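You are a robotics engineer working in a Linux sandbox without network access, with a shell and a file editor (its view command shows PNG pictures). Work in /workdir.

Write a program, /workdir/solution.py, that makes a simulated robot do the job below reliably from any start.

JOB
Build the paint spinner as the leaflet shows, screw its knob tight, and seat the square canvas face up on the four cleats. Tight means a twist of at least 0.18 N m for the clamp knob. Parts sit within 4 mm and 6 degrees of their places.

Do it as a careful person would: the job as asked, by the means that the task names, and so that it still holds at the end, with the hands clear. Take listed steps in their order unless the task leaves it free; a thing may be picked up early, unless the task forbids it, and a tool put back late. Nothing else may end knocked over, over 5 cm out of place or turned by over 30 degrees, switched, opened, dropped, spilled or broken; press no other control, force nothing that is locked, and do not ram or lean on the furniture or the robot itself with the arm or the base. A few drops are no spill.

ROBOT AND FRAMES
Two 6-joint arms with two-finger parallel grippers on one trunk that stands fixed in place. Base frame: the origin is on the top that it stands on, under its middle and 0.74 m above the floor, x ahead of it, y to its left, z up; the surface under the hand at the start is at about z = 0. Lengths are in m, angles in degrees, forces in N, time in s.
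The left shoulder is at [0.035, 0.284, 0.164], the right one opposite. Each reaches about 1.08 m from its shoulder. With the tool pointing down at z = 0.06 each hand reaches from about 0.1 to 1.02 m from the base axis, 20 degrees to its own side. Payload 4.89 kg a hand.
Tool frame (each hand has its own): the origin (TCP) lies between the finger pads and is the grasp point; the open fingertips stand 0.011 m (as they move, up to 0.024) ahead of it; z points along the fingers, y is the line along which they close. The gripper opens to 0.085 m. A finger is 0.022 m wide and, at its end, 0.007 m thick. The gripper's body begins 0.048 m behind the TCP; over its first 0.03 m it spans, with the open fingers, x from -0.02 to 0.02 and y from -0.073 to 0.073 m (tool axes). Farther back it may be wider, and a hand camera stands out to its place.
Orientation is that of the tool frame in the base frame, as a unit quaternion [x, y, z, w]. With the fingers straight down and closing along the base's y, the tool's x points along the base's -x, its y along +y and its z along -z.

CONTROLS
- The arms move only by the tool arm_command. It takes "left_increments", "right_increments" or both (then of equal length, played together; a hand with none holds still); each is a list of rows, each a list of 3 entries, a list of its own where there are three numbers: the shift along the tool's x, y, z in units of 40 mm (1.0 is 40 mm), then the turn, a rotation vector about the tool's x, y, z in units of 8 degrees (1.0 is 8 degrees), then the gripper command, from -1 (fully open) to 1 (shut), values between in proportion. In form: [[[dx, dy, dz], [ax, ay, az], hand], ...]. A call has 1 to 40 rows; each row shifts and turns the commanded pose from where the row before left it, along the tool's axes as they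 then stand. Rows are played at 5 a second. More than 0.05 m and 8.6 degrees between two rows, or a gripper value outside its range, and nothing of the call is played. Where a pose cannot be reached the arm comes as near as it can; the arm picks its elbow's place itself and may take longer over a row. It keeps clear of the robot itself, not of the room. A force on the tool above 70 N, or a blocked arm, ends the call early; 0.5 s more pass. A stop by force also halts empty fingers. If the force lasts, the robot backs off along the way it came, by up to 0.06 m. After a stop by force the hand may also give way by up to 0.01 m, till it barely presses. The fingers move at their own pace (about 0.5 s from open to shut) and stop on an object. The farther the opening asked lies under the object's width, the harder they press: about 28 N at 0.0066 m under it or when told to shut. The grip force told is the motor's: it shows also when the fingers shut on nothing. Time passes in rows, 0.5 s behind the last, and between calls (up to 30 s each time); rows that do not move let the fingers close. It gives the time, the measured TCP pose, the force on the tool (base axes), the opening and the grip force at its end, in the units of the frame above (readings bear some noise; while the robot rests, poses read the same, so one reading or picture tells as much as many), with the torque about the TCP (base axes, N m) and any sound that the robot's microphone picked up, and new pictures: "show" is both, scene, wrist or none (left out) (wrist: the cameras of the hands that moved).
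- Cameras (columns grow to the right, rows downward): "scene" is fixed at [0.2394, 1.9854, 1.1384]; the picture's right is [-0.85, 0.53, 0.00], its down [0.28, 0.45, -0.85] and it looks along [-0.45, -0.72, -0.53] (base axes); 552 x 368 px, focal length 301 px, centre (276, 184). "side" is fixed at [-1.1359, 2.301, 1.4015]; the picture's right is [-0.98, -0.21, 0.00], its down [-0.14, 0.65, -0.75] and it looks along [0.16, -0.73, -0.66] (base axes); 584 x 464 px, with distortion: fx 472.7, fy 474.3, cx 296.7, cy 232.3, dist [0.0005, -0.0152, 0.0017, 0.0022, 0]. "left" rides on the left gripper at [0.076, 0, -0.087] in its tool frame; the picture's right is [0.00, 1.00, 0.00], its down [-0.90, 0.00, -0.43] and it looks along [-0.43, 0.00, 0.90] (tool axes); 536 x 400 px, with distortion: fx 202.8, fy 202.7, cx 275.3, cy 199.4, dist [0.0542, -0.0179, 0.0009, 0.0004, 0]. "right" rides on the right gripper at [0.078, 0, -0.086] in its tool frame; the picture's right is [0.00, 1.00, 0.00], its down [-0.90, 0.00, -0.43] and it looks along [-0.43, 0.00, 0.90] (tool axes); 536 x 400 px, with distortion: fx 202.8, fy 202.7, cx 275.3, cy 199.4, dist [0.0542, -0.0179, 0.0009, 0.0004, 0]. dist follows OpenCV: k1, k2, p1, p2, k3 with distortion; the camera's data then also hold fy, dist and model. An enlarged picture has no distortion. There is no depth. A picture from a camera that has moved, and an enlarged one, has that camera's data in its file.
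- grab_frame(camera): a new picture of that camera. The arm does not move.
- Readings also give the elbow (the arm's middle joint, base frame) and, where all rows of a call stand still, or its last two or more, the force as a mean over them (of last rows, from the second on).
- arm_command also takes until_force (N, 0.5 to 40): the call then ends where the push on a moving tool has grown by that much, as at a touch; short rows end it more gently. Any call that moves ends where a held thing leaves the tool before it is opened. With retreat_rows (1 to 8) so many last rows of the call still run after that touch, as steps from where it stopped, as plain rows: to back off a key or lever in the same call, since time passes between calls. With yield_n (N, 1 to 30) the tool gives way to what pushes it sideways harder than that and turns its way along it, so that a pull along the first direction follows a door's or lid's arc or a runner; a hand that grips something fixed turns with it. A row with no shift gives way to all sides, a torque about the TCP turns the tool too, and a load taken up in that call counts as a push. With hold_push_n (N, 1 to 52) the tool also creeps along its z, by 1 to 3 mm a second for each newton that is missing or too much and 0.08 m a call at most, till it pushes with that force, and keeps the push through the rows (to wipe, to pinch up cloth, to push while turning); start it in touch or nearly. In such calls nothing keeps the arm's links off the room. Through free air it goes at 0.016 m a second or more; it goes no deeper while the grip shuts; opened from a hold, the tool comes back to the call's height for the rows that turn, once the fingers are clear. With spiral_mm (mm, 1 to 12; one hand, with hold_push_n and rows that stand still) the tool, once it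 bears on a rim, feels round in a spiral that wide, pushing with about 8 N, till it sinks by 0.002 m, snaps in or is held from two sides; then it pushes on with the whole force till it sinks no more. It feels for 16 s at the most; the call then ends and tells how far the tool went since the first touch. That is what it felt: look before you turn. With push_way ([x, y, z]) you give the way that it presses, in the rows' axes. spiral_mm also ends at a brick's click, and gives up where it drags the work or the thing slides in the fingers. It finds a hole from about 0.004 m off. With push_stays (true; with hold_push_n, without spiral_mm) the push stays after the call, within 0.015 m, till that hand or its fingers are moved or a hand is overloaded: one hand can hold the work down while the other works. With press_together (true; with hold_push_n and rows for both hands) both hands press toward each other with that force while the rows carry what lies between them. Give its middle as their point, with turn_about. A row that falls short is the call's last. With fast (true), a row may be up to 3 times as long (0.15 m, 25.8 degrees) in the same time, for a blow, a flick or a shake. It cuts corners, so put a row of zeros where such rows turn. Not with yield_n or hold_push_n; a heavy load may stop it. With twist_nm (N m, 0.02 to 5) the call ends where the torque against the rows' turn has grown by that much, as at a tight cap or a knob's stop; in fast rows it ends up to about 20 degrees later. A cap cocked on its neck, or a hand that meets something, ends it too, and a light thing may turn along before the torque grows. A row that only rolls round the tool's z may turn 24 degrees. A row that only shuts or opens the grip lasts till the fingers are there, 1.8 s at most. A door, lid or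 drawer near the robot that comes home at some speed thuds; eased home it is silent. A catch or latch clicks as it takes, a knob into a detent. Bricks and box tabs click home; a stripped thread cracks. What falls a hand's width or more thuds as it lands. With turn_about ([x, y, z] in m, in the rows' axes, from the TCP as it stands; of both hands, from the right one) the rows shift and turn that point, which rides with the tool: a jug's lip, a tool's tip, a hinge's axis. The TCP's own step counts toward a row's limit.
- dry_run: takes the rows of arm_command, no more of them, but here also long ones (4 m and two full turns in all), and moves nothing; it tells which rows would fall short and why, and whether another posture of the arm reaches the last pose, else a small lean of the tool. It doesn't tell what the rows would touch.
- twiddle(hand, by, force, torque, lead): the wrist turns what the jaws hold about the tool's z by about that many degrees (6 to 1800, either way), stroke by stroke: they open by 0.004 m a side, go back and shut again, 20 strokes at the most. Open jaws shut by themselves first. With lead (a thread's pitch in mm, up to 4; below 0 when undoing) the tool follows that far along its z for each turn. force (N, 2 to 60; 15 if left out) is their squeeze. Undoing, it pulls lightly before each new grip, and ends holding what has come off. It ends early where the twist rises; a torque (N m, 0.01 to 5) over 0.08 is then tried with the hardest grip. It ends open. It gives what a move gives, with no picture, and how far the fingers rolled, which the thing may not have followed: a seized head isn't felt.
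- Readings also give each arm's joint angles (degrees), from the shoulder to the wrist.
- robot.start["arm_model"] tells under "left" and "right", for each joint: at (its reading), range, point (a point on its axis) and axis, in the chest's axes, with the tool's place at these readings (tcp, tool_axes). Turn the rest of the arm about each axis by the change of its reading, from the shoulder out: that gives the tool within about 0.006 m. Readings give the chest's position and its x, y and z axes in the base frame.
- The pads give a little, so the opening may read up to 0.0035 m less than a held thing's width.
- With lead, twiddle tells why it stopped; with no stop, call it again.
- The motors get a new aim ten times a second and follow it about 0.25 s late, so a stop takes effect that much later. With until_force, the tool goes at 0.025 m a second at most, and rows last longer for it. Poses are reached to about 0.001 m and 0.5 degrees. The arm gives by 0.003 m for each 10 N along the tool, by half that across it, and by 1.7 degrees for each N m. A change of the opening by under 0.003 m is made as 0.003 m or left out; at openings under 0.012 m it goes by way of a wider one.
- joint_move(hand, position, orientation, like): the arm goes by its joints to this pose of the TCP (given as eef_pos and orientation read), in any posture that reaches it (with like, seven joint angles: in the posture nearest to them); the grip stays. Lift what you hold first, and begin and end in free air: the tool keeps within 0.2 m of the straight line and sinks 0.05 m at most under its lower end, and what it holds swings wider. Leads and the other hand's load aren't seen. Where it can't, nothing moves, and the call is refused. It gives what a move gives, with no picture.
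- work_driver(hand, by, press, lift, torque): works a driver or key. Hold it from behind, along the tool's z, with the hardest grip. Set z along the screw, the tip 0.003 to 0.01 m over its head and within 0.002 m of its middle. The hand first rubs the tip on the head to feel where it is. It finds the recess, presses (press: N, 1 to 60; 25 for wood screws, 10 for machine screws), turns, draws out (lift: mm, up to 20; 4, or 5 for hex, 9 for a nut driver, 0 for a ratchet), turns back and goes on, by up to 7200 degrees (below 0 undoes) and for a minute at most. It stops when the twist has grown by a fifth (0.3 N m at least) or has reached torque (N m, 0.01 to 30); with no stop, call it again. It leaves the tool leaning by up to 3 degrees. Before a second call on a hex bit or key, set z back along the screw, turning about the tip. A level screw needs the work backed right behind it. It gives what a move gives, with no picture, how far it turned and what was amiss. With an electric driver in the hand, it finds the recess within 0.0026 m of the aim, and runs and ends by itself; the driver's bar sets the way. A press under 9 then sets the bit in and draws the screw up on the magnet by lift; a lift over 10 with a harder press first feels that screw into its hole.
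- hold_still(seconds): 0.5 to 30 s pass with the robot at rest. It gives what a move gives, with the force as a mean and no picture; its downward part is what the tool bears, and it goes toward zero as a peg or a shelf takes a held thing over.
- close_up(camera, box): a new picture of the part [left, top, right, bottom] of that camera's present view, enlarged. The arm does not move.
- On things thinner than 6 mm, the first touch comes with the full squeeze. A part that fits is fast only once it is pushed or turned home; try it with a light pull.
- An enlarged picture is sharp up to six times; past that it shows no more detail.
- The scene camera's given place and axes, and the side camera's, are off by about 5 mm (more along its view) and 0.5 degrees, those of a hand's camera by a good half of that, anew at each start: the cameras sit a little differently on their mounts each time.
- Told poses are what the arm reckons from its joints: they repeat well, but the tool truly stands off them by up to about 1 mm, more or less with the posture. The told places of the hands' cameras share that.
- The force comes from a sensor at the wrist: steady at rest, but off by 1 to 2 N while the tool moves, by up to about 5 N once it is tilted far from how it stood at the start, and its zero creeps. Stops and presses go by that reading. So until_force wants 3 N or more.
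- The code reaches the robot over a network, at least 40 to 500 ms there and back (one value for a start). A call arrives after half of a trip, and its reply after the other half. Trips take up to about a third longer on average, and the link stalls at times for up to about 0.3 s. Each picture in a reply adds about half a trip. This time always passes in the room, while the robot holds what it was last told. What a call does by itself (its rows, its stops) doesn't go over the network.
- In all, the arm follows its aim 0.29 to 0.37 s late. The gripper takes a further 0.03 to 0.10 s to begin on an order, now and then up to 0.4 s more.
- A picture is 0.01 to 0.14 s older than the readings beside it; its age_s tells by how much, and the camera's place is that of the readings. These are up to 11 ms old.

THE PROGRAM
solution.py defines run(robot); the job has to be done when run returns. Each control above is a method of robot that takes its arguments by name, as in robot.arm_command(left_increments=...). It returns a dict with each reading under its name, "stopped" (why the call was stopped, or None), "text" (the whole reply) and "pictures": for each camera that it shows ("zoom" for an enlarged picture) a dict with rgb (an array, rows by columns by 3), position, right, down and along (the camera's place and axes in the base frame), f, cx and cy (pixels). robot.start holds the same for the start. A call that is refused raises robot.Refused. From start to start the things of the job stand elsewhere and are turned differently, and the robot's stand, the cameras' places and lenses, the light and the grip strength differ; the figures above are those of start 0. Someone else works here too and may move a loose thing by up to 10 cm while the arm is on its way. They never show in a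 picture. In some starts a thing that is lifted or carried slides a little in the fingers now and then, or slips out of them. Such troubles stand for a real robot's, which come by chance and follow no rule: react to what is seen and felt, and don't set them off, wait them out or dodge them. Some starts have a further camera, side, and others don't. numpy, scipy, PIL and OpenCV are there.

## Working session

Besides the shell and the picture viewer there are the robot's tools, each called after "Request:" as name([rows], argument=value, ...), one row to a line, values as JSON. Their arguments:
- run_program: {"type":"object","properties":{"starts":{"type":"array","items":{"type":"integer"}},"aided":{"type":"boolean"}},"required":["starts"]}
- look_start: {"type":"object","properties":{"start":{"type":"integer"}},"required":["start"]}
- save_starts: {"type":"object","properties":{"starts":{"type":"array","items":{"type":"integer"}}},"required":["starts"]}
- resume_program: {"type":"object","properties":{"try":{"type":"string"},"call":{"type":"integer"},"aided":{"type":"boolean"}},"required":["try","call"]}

Start 0 reads:
time_s: 0.0
left_eef_pos: [0.6148, 0.179, 0.2561]
left_orientation: [0.0, 1.0, 0.0, 0.0]
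left_contact_force: [0.0, 0.0, 0.0]
left_ft_torque: [0.0, 0.0, 0.0]
left_width: 0.0852
left_grasp_force: 0.0
left_joint angles: [10.7, 14.4, 0.0, 87.0, 101.4, 90.0, 10.6]
left_elbow: [0.1618, 0.394, 0.5759]
right_eef_pos: [0.6527, -0.4767, 0.3169]
right_orientation: [-0.001, 1.0, -0.001, -0.001]
right_contact_force: [0.0, 0.0, 0.0]
right_ft_torque: [0.0, 0.0, 0.0]
right_width: 0.0852
right_grasp_force: 0.1
right_joint angles: [-18.4, 12.1, 0.0, 80.9, 93.0, 90.1, -18.5]
right_elbow: [0.147, -0.4411, 0.58]
chest position: [0.0002, -0.0001, 0.1639]
chest axes: [[1.0, 0.0, 0.0], [0.0, 1.0, 0.0], [0.0, 0.0, 1.0]]
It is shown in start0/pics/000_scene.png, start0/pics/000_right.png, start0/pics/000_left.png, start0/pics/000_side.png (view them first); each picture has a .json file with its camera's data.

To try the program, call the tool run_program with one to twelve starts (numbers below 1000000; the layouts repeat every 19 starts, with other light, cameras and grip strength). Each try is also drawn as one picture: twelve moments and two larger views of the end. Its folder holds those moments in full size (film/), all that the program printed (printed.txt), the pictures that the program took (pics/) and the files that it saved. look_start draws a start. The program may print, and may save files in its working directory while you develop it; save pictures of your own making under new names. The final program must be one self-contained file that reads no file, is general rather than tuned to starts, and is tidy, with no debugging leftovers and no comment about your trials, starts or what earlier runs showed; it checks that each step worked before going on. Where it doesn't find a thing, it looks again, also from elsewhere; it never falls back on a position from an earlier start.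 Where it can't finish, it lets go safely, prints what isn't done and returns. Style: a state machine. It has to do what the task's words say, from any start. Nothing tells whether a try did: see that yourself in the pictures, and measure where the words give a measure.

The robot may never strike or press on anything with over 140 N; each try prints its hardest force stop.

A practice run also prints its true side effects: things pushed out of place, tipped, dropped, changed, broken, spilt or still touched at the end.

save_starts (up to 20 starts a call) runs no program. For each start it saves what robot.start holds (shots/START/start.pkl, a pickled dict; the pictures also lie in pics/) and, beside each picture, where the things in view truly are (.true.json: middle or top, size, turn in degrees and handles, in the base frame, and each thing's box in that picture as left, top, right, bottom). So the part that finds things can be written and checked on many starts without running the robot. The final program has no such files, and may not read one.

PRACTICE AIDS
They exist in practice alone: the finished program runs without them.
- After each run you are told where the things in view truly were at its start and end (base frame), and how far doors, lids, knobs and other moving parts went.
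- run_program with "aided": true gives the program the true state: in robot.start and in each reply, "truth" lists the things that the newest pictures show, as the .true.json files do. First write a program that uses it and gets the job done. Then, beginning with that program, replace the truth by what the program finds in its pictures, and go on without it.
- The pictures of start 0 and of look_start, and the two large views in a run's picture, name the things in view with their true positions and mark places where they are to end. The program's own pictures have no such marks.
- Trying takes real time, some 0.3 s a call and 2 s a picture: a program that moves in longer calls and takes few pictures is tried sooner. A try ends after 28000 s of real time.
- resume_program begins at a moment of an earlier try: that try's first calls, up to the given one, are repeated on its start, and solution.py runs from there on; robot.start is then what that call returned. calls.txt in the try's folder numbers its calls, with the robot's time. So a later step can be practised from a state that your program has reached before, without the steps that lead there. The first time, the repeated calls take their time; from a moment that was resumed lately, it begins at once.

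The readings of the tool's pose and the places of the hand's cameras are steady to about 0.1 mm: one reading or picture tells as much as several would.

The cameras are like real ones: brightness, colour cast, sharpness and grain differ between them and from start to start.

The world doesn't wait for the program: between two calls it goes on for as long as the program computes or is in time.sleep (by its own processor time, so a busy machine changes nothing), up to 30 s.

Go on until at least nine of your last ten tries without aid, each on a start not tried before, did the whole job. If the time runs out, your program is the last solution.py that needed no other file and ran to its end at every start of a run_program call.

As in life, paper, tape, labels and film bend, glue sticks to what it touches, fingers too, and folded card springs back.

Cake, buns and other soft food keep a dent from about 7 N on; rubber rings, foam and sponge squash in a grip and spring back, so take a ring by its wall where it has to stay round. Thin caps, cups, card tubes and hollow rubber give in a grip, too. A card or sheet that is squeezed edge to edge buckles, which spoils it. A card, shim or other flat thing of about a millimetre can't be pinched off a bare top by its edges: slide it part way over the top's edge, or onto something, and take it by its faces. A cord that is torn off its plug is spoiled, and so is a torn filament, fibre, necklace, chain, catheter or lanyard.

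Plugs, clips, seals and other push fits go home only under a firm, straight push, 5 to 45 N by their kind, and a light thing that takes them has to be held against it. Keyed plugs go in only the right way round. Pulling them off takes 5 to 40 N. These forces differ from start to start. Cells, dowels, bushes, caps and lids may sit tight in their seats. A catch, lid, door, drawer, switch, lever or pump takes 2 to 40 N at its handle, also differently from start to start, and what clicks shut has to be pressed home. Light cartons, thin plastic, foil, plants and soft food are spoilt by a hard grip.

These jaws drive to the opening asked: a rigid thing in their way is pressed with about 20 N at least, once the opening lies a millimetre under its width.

```bash
cd /workdir; ls -laR . | head -60; cat start0/pics/*.json; nproc; free -g; python3 -V
```

```text
.:
total 16
drwxr-xr-x  4 agent agent 4096 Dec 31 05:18 .
drwxr-xr-x 22 root  root  4096 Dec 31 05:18 ..
drwxr-xr-x  2 agent agent 4096 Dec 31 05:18 pics
drwxr-xr-x  3 agent agent 4096 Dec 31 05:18 start0

./pics:
total 8
drwxr-xr-x 2 agent agent 4096 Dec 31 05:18 .
drwxr-xr-x 4 agent agent 4096 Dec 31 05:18 ..

./start0:
total 12
drwxr-xr-x 3 agent agent 4096 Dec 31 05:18 .
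drwxr-xr-x 4 agent agent 4096 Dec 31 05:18 ..
drwxr-xr-x 2 agent agent 4096 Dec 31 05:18 pics

./start0/pics:
total 1352
drwxr-xr-x 2 agent agent   4096 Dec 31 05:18 .
drwxr-xr-x 3 agent agent   4096 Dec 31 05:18 ..
-rw-r--r-- 1 agent agent    274 Jan  1  1970 000_left.json
-rw-r--r-- 1 agent agent 323889 Jan  1  1970 000_left.png
-rw-r--r-- 1 agent agent    275 Jan  1  1970 000_right.json
-rw-r--r-- 1 agent agent 296776 Jan  1  1970 000_right.png
-rw-r--r-- 1 agent agent    197 Jan  1  1970 000_scene.json
-rw-r--r-- 1 agent agent 286293 Jan  1  1970 000_scene.png
-rw-r--r-- 1 agent agent    276 Jan  1  1970 000_side.json
-rw-r--r-- 1 agent agent 443234 Jan  1  1970 000_side.png
{"position": [0.5381, 0.179, 0.3434], "right": [0.0009, 1.0, -0.0001], "down": [0.9022, -0.0007, 0.4313], "along": [0.4313, -0.0005, -0.9022], "f": 202.8, "cx": 275.3, "cy": 199.4, "fy": 202.7, "dist": [0.0542, -0.0179, 0.0009, 0.0004, 0], "model": "radial", "age_s": 0.016}{"position": [0.5748, -0.4764, 0.4031], "right": [-0.0014, 1.0, -0.0014], "down": [0.9026, 0.002, 0.4305], "along": [0.4305, -0.0007, -0.9026], "f": 202.8, "cx": 275.3, "cy": 199.4, "fy": 202.7, "dist": [0.0542, -0.0179, 0.0009, 0.0004, 0], "model": "radial", "age_s": 0.049}{"position": [0.2394, 1.9854, 1.1384], "right": [-0.846, 0.5331, 0.0], "down": [0.2845, 0.4515, -0.8457], "along": [-0.4509, -0.7155, -0.5337], "f": 301.1, "cx": 276.0, "cy": 184.0, "age_s": 0.118}{"position": [-1.1359, 2.301, 1.4015], "right": [-0.978, -0.2085, 0.0], "down": [-0.1381, 0.6477, -0.7493], "along": [0.1562, -0.7328, -0.6622], "f": 472.7, "cx": 296.7, "cy": 232.3, "fy": 474.3, "dist": [0.0005, -0.0152, 0.0017, 0.0022, 0], "model": "radial", "age_s": 0.102}2
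               total        used        free      shared  buff/cache   available
Mem:               3           0           3           0           0           3
Swap:              0           0           0
Python 3.13.15
```

View /workdir/start0/pics/000_scene.png

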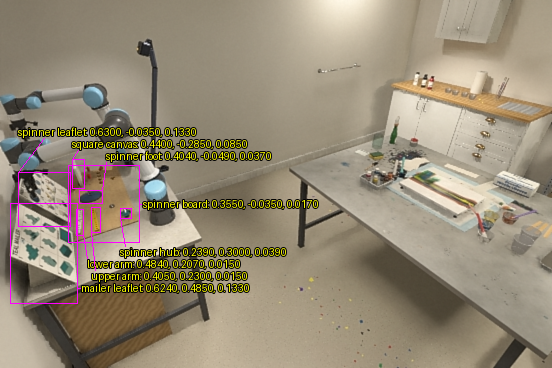

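View /workdir/start0/pics/000_right.png

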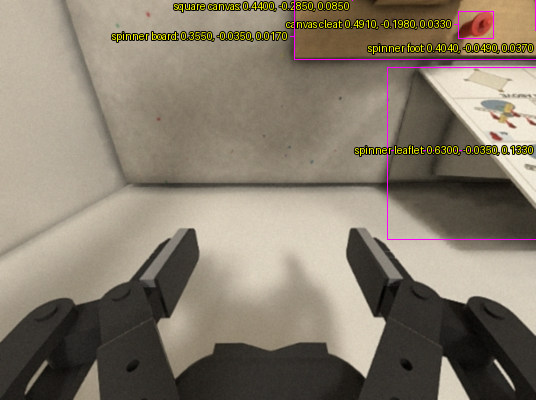

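View /workdir/start0/pics/000_left.png

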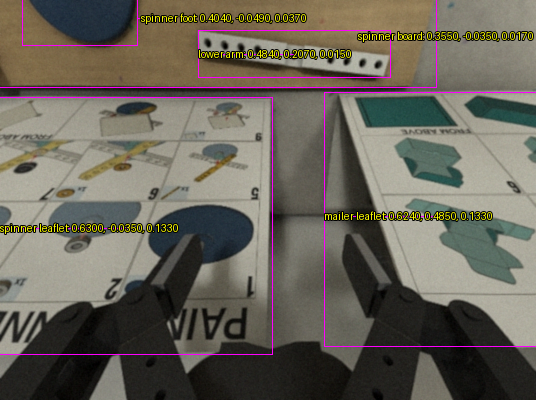

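View /workdir/start0/pics/000_side.png

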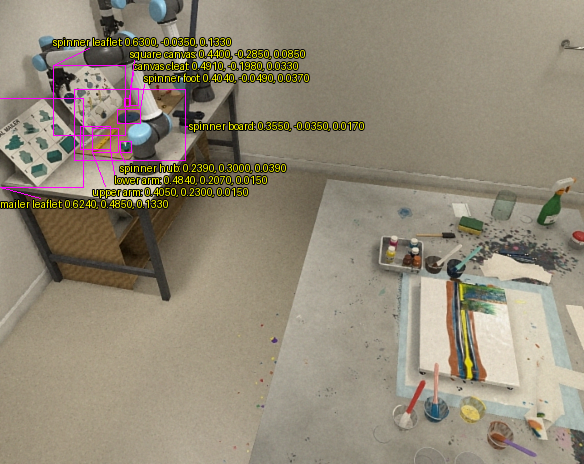

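Request:
save_starts(starts=[0,1,2,3,4,5,6,7,8,9,10,11,12,13,14,15,16,17,18,19])

```text
shots/0: start.pkl, pics/000_scene.true.json, pics/000_right.true.json, pics/000_left.true.json, pics/000_side.true.json
shots/1: start.pkl, pics/000_scene.true.json, pics/000_right.true.json, pics/000_left.true.json, pics/000_side.true.json
shots/2: start.pkl, pics/000_scene.true.json, pics/000_right.true.json, pics/000_left.true.json, pics/000_side.true.json
shots/3: start.pkl, pics/000_scene.true.json, pics/000_right.true.json, pics/000_left.true.json, pics/000_side.true.json
shots/4: start.pkl, pics/000_scene.true.json, pics/000_right.true.json, pics/000_left.true.json, pics/000_side.true.json
shots/5: start.pkl, pics/000_scene.true.json, pics/000_right.true.json, pics/000_left.true.json, pics/000_side.true.json
shots/6: start.pkl, pics/000_scene.true.json, pics/000_right.true.json, pics/000_left.true.json, pics/000_side.true.json
shots/7: start.pkl, pics/000_scene.true.json, pics/000_right.true.json, pics/000_left.true.json, pics/000_side.true.json
shots/8: start.pkl, pics/000_scene.true.json, pics/000_right.true.json, pics/000_left.true.json, pics/000_side.true.json
shots/9: start.pkl, pics/000_scene.true.json, pics/000_right.true.json, pics/000_left.true.json, pics/000_side.true.json
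shots/10: start.pkl, pics/000_scene.true.json, pics/000_right.true.json, pics/000_left.true.json, pics/000_side.true.json
shots/11: start.pkl, pics/000_scene.true.json, pics/000_right.true.json, pics/000_left.true.json, pics/000_side.true.json
shots/12: start.pkl, pics/000_scene.true.json, pics/000_right.true.json, pics/000_left.true.json, pics/000_side.true.json
shots/13: start.pkl, pics/000_scene.true.json, pics/000_right.true.json, pics/000_left.true.json, pics/000_side.true.json
shots/14: start.pkl, pics/000_scene.true.json, pics/000_right.true.json, pics/000_left.true.json, pics/000_side.true.json
shots/15: start.pkl, pics/000_scene.true.json, pics/000_right.true.json, pics/000_left.true.json, pics/000_side.true.json
shots/16: start.pkl, pics/000_scene.true.json, pics/000_right.true.json, pics/000_left.true.json, pics/000_side.true.json
shots/17: start.pkl, pics/000_scene.true.json, pics/000_right.true.json, pics/000_left.true.json, pics/000_side.true.json
shots/18: start.pkl, pics/000_scene.true.json, pics/000_right.true.json, pics/000_left.true.json, pics/000_side.true.json
shots/19: start.pkl, pics/000_scene.true.json, pics/000_right.true.json, pics/000_left.true.json, pics/000_side.true.json
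```

```bash
cd /workdir; ls shots/0 shots/0/pics; for f in shots/0/pics/*.true.json; do echo $f; cat $f; echo; done; python3 -c "
import pickle
d=pickle.load(open('shots/0/start.pkl','rb'))
for k,v in d.items():
    if k=='pictures':
        for c,p in v.items(): print(c,{a:(b.shape if a=='rgb' else b) for a,b in p.items()})
    else: print(k,v)
"; pip list 2>/dev/null
```

```text
shots/0:
pics
start.pkl

shots/0/pics:
000_left.json
000_left.png
000_left.true.json
000_right.json
000_right.png
000_right.true.json
000_scene.json
000_scene.png
000_scene.true.json
000_side.json
000_side.png
000_side.true.json
shots/0/pics/000_left.true.json
{"time_s": 0.0, "things": [{"name": "spinner foot", "centre": [0.404, -0.049, 0.037], "size": [0.136, 0.136, 0.056], "yaw": 136.0, "tilt": 0, "foot_top_z": [0.009, 0.065], "box": [22, -10, 137, 45]}, {"name": "spinner hub", "centre": [0.239, 0.3, 0.039], "size": [0.058, 0.058, 0.059], "yaw": 38.0, "tilt": 0, "foot_top_z": [0.009, 0.068]}, {"name": "lower arm", "centre": [0.484, 0.207, 0.015], "size": [0.244, 0.022, 0.012], "yaw": -96.0, "tilt": 0, "foot_top_z": [0.009, 0.021], "box": [198, 30, 390, 77]}, {"name": "upper arm", "centre": [0.405, 0.23, 0.015], "size": [0.244, 0.022, 0.012], "yaw": -90.0, "tilt": 0, "foot_top_z": [0.009, 0.021]}, {"name": "canvas cleat", "centre": [0.491, -0.198, 0.033], "size": [0.027, 0.027, 0.048], "yaw": 113.0, "tilt": 0, "foot_top_z": [0.009, 0.057]}, {"name": "square canvas", "centre": [0.44, -0.285, 0.085], "size": [0.152, 0.152, 0.017], "yaw": -90.0, "tilt": 90, "foot_top_z": [0.009, 0.161]}, {"name": "spinner leaflet", "centre": [0.63, -0.035, 0.133], "size": [0.42, 0.193, 0.265], "yaw": -90.0, "tilt": 0, "foot_top_z": [0.0, 0.265], "box": [-8, 97, 272, 354]}, {"name": "mailer leaflet", "centre": [0.624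, 0.485, 0.133], "size": [0.42, 0.193, 0.265], "yaw": -90.0, "tilt": 0, "foot_top_z": [0.0, 0.265], "box": [324, 92, 559, 346]}, {"name": "spinner board", "centre": [0.355, -0.035, 0.017], "size": [0.82, 0.33, 0.034], "yaw": -90.0, "tilt": 0, "foot_top_z": [0.0, 0.034], "box": [-7, -10, 436, 87]}]}
shots/0/pics/000_right.true.json
{"time_s": 0.0, "things": [{"name": "spinner foot", "centre": [0.404, -0.049, 0.037], "size": [0.136, 0.136, 0.056], "yaw": 136.0, "tilt": 0, "foot_top_z": [0.009, 0.065], "box": [535, -6, 555, 19]}, {"name": "spinner hub", "centre": [0.239, 0.3, 0.039], "size": [0.058, 0.058, 0.059], "yaw": 38.0, "tilt": 0, "foot_top_z": [0.009, 0.068]}, {"name": "lower arm", "centre": [0.484, 0.207, 0.015], "size": [0.244, 0.022, 0.012], "yaw": -96.0, "tilt": 0, "foot_top_z": [0.009, 0.021]}, {"name": "upper arm", "centre": [0.405, 0.23, 0.015], "size": [0.244, 0.022, 0.012], "yaw": -90.0, "tilt": 0, "foot_top_z": [0.009, 0.021]}, {"name": "canvas cleat", "centre": [0.491, -0.198, 0.033], "size": [0.027, 0.027, 0.048], "yaw": 113.0, "tilt": 0, "foot_top_z": [0.009, 0.057], "box": [458, 11, 493, 38]}, {"name": "square canvas", "centre": [0.44, -0.285, 0.085], "size": [0.152, 0.152, 0.017], "yaw": -90.0, "tilt": 90, "foot_top_z": [0.009, 0.161], "box": [356, -10, 471, -6]}, {"name": "spinner leaflet", "centre": [0.63, -0.035, 0.133], "size": [0.42, 0.193, 0.265], "yaw": -90.0, "tilt": 0, "foot_top_z": [0.0, 0.265], "box": [387, 67, 560, 239]}, {"name": "mailer leaflet", "centre": [0.624, 0.485, 0.133], "size": [0.42, 0.193, 0.265], "yaw": -90.0, "tilt": 0, "foot_top_z": [0.0, 0.265]}, {"name": "spinner board", "centre": [0.355, -0.035, 0.017], "size": [0.82, 0.33, 0.034], "yaw": -90.0, "tilt": 0, "foot_top_z": [0.0, 0.034], "box": [294, -9, 558, 59]}]}
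shots/0/pics/000_scene.true.json
{"time_s": 0.0, "things": [{"name": "spinner foot", "centre": [0.404, -0.049, 0.037], "size": [0.136, 0.136, 0.056], "yaw": 136.0, "tilt": 0, "foot_top_z": [0.009, 0.065], "box": [79, 190, 102, 203]}, {"name": "spinner hub", "centre": [0.239, 0.3, 0.039], "size": [0.058, 0.058, 0.059], "yaw": 38.0, "tilt": 0, "foot_top_z": [0.009, 0.068], "box": [120, 208, 131, 218]}, {"name": "lower arm", "centre": [0.484, 0.207, 0.015], "size": [0.244, 0.022, 0.012], "yaw": -96.0, "tilt": 0, "foot_top_z": [0.009, 0.021], "box": [76, 209, 83, 235]}, {"name": "upper arm", "centre": [0.405, 0.23, 0.015], "size": [0.244, 0.022, 0.012], "yaw": -90.0, "tilt": 0, "foot_top_z": [0.009, 0.021], "box": [91, 207, 100, 232]}, {"name": "canvas cleat", "centre": [0.491, -0.198, 0.033], "size": [0.027, 0.027, 0.048], "yaw": 113.0, "tilt": 0, "foot_top_z": [0.009, 0.057]}, {"name": "square canvas", "centre": [0.44, -0.285, 0.085], "size": [0.152, 0.152, 0.017], "yaw": -90.0, "tilt": 90, "foot_top_z": [0.009, 0.161], "box": [72, 159, 84, 188]}, {"name": "spinner leaflet", "centre": [0.63, -0.035, 0.133], "size": [0.42, 0.193, 0.265], "yaw": -90.0, "tilt": 0, "foot_top_z": [0.0, 0.265], "box": [18, 172, 70, 226]}, {"name": "mailer leaflet", "centre": [0.624, 0.485, 0.133], "size": [0.42, 0.193, 0.265], "yaw": -90.0, "tilt": 0, "foot_top_z": [0.0, 0.265], "box": [10, 203, 77, 303]}, {"name": "spinner board", "centre": [0.355, -0.035, 0.017], "size": [0.82, 0.33, 0.034], "yaw": -90.0, "tilt": 0, "foot_top_z": [0.0, 0.034], "box": [68, 165, 139, 242]}]}
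shots/0/pics/000_side.true.json
{"time_s": 0.0, "things": [{"name": "spinner foot", "centre": [0.404, -0.049, 0.037], "size": [0.136, 0.136, 0.056], "yaw": 136.0, "tilt": 0, "foot_top_z": [0.009, 0.065], "box": [117, 109, 140, 123]}, {"name": "spinner hub", "centre": [0.239, 0.3, 0.039], "size": [0.058, 0.058, 0.059], "yaw": 38.0, "tilt": 0, "foot_top_z": [0.009, 0.068], "box": [120, 141, 131, 152]}, {"name": "lower arm", "centre": [0.484, 0.207, 0.015], "size": [0.244, 0.022, 0.012], "yaw": -96.0, "tilt": 0, "foot_top_z": [0.009, 0.021], "box": [80, 126, 110, 149]}, {"name": "upper arm", "centre": [0.405, 0.23, 0.015], "size": [0.244, 0.022, 0.012], "yaw": -90.0, "tilt": 0, "foot_top_z": [0.009, 0.021], "box": [92, 128, 118, 152]}, {"name": "canvas cleat", "centre": [0.491, -0.198, 0.033], "size": [0.027, 0.027, 0.048], "yaw": 113.0, "tilt": 0, "foot_top_z": [0.009, 0.057], "box": [124, 98, 129, 106]}, {"name": "square canvas", "centre": [0.44, -0.285, 0.085], "size": [0.152, 0.152, 0.017], "yaw": -90.0, "tilt": 90, "foot_top_z": [0.009, 0.161], "box": [130, 88, 138, 105]}, {"name": "spinner leaflet", "centre": [0.63, -0.035, 0.133], "size": [0.42, 0.193, 0.265], "yaw": -90.0, "tilt": 0, "foot_top_z": [0.0, 0.265], "box": [53, 65, 125, 135]}, {"name": "mailer leaflet", "centre": [0.624, 0.485, 0.133], "size": [0.42, 0.193, 0.265], "yaw": -90.0, "tilt": 0, "foot_top_z": [0.0, 0.265], "box": [-3, 98, 83, 187]}, {"name": "spinner board", "centre": [0.355, -0.035, 0.017], "size": [0.82, 0.33, 0.034], "yaw": -90.0, "tilt": 0, "foot_top_z": [0.0, 0.034], "box": [74, 89, 185, 160]}]}
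stopped None
text time_s: 0.0
left_eef_pos: [0.6148, 0.179, 0.2561]
left_orientation: [0.0, 1.0, 0.0, 0.0]
left_contact_force: [0.0, 0.0, 0.0]
left_ft_torque: [0.0, 0.0, 0.0]
left_width: 0.0852
left_grasp_force: 0.0
left_joint angles: [10.7, 14.4, 0.0, 87.0, 101.4, 90.0, 10.6]
left_elbow: [0.1618, 0.394, 0.5759]
right_eef_pos: [0.6527, -0.4767, 0.3169]
right_orientation: [-0.001, 1.0, -0.001, -0.001]
right_contact_force: [0.0, 0.0, 0.0]
right_ft_torque: [0.0, 0.0, 0.0]
right_width: 0.0852
right_grasp_force: 0.1
right_joint angles: [-18.4, 12.1, 0.0, 80.9, 93.0, 90.1, -18.5]
right_elbow: [0.147, -0.4411, 0.58]
chest position: [0.0002, -0.0001, 0.1639]
chest axes: [[1.0, 0.0, 0.0], [0.0, 1.0, 0.0], [0.0, 0.0, 1.0]]
time_s 0.0
left_eef_pos [0.6148, 0.179, 0.2561]
left_orientation [0.0, 1.0, 0.0, 0.0]
left_contact_force [0.0, 0.0, 0.0]
left_ft_torque [0.0, 0.0, 0.0]
left_width 0.0852
left_grasp_force 0.0
left_joint angles [10.7, 14.4, 0.0, 87.0, 101.4, 90.0, 10.6]
left_elbow [0.1618, 0.394, 0.5759]
right_eef_pos [0.6527, -0.4767, 0.3169]
right_orientation [-0.001, 1.0, -0.001, -0.001]
right_contact_force [0.0, 0.0, 0.0]
right_ft_torque [0.0, 0.0, 0.0]
right_width 0.0852
right_grasp_force 0.1
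right_joint angles [-18.4, 12.1, 0.0, 80.9, 93.0, 90.1, -18.5]
right_elbow [0.147, -0.4411, 0.58]
chest position [0.0002, -0.0001, 0.1639]
chest axes [[1.0, 0.0, 0.0], [0.0, 1.0, 0.0], [0.0, 0.0, 1.0]]
scene {'position': array([0.2394, 1.9854, 1.1384]), 'right': array([-0.846 ,  0.5331,  0.    ]), 'down': array([ 0.2845,  0.4515, -0.8457]), 'along': array([-0.4509, -0.7155, -0.5337]), 'f': 301.1, 'cx': 276.0, 'cy': 184.0, 'age_s': 0.118, 'rgb': (368, 552, 3)}
right {'position': array([ 0.5748, -0.4764,  0.4031]), 'right': array([-0.0014,  1.    , -0.0014]), 'down': array([0.9026, 0.002 , 0.4305]), 'along': array([ 4.305e-01, -7.000e-04, -9.026e-01]), 'f': 202.8, 'cx': 275.3, 'cy': 199.4, 'fy': 202.7, 'dist': array([ 0.0542, -0.0179,  0.0009,  0.0004,  0.    ]), 'model': 'radial', 'age_s': 0.049, 'rgb': (400, 536, 3)}
left {'position': array([0.5381, 0.179 , 0.3434]), 'right': array([ 9.e-04,  1.e+00, -1.e-04]), 'down': array([ 9.022e-01, -7.000e-04,  4.313e-01]), 'along': array([ 4.313e-01, -5.000e-04, -9.022e-01]), 'f': 202.8, 'cx': 275.3, 'cy': 199.4, 'fy': 202.7, 'dist': array([ 0.0542, -0.0179,  0.0009,  0.0004,  0.    ]), 'model': 'radial', 'age_s': 0.016, 'rgb': (400, 536, 3)}
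side {'position': array([-1.1359,  2.301 ,  1.4015]), 'right': array([-0.978 , -0.2085,  0.    ]), 'down': array([-0.1381,  0.6477, -0.7493]), 'along': array([ 0.1562, -0.7328, -0.6622]), 'f': 472.7, 'cx': 296.7, 'cy': 232.3, 'fy': 474.3, 'dist': array([ 0.0005, -0.0152,  0.0017,  0.0022,  0.    ]), 'model': 'radial', 'age_s': 0.102, 'rgb': (464, 584, 3)}
arm_model {'left': {'at': [10.67, 14.39, 0.0, 87.02, 101.39, 89.98, 10.63], 'range': [[-170.0, 170.0], [-95.0, 112.0], [0.0, 0.0], [2.0, 164.0], [-66.0, 273.0], [-170.0, 170.0], [-175.0, 175.0]], 'point': [[0.06, 0.42, 0.0], [0.0345, 0.2844, 0.0], [0.0345, 0.2844, 0.0], [0.1625, 0.3936, 0.4117], [0.5401, 0.3224, 0.3342], [0.5166, 0.1976, 0.3342], [0.6148, 0.1791, 0.2342]], 'axis': [[0.0, 0.0, -1.0], [0.1851, 0.9827, 0.0], [0.0, 0.0, 0.0], [0.1851, 0.9827, 0.0], [-0.1851, -0.9827, 0.0], [0.9827, -0.1851, -0.0002], [0.0002, 0.0003, 1.0]], 'slides': [False, False, False, False, False, False, False], 'tcp': [0.6148, 0.1791, 0.0921], 'tool_axes': [[-1.0, 0.0006, 0.0002], [0.0006, 1.0, -0.0003], [-0.0002, -0.0003, -1.0]]}, 'right': {'at': [-18.43, 12.09, 0.0, 80.92, 92.97, 90.09, -18.52], 'range': [[-170.0, 170.0], [-95.0, 112.0], [0.0, 0.0], [2.0, 164.0], [-66.0, 273.0], [-170.0, 170.0], [-175.0, 175.0]], 'point': [[0.06, -0.42, 0.0], [0.1036, -0.2891, 0.0], [0.1036, -0.2891, 0.0], [0.1466, -0.4415, 0.4156], [0.518, -0.5653, 0.3951], [0.5582, -0.4448, 0.3951], [0.6529, -0.4766, 0.295]], 'axis': [[0.0, 0.0, 1.0], [0.3162, 0.9487, 0.0], [0.0, 0.0, 0.0], [0.3162, 0.9487, 0.0], [-0.3162, -0.9487, 0.0], [-0.9487, 0.3162, 0.0006], [-0.0011, -0.0014, -1.0]], 'slides': [False, False, False, False, False, False, False], 'tcp': [0.6528, -0.4767, 0.153], 'tool_axes': [[-1.0, -0.0015, 0.0011], [-0.0015, 1.0, -0.0014], [-0.0011, -0.0014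, -1.0]]}}
```

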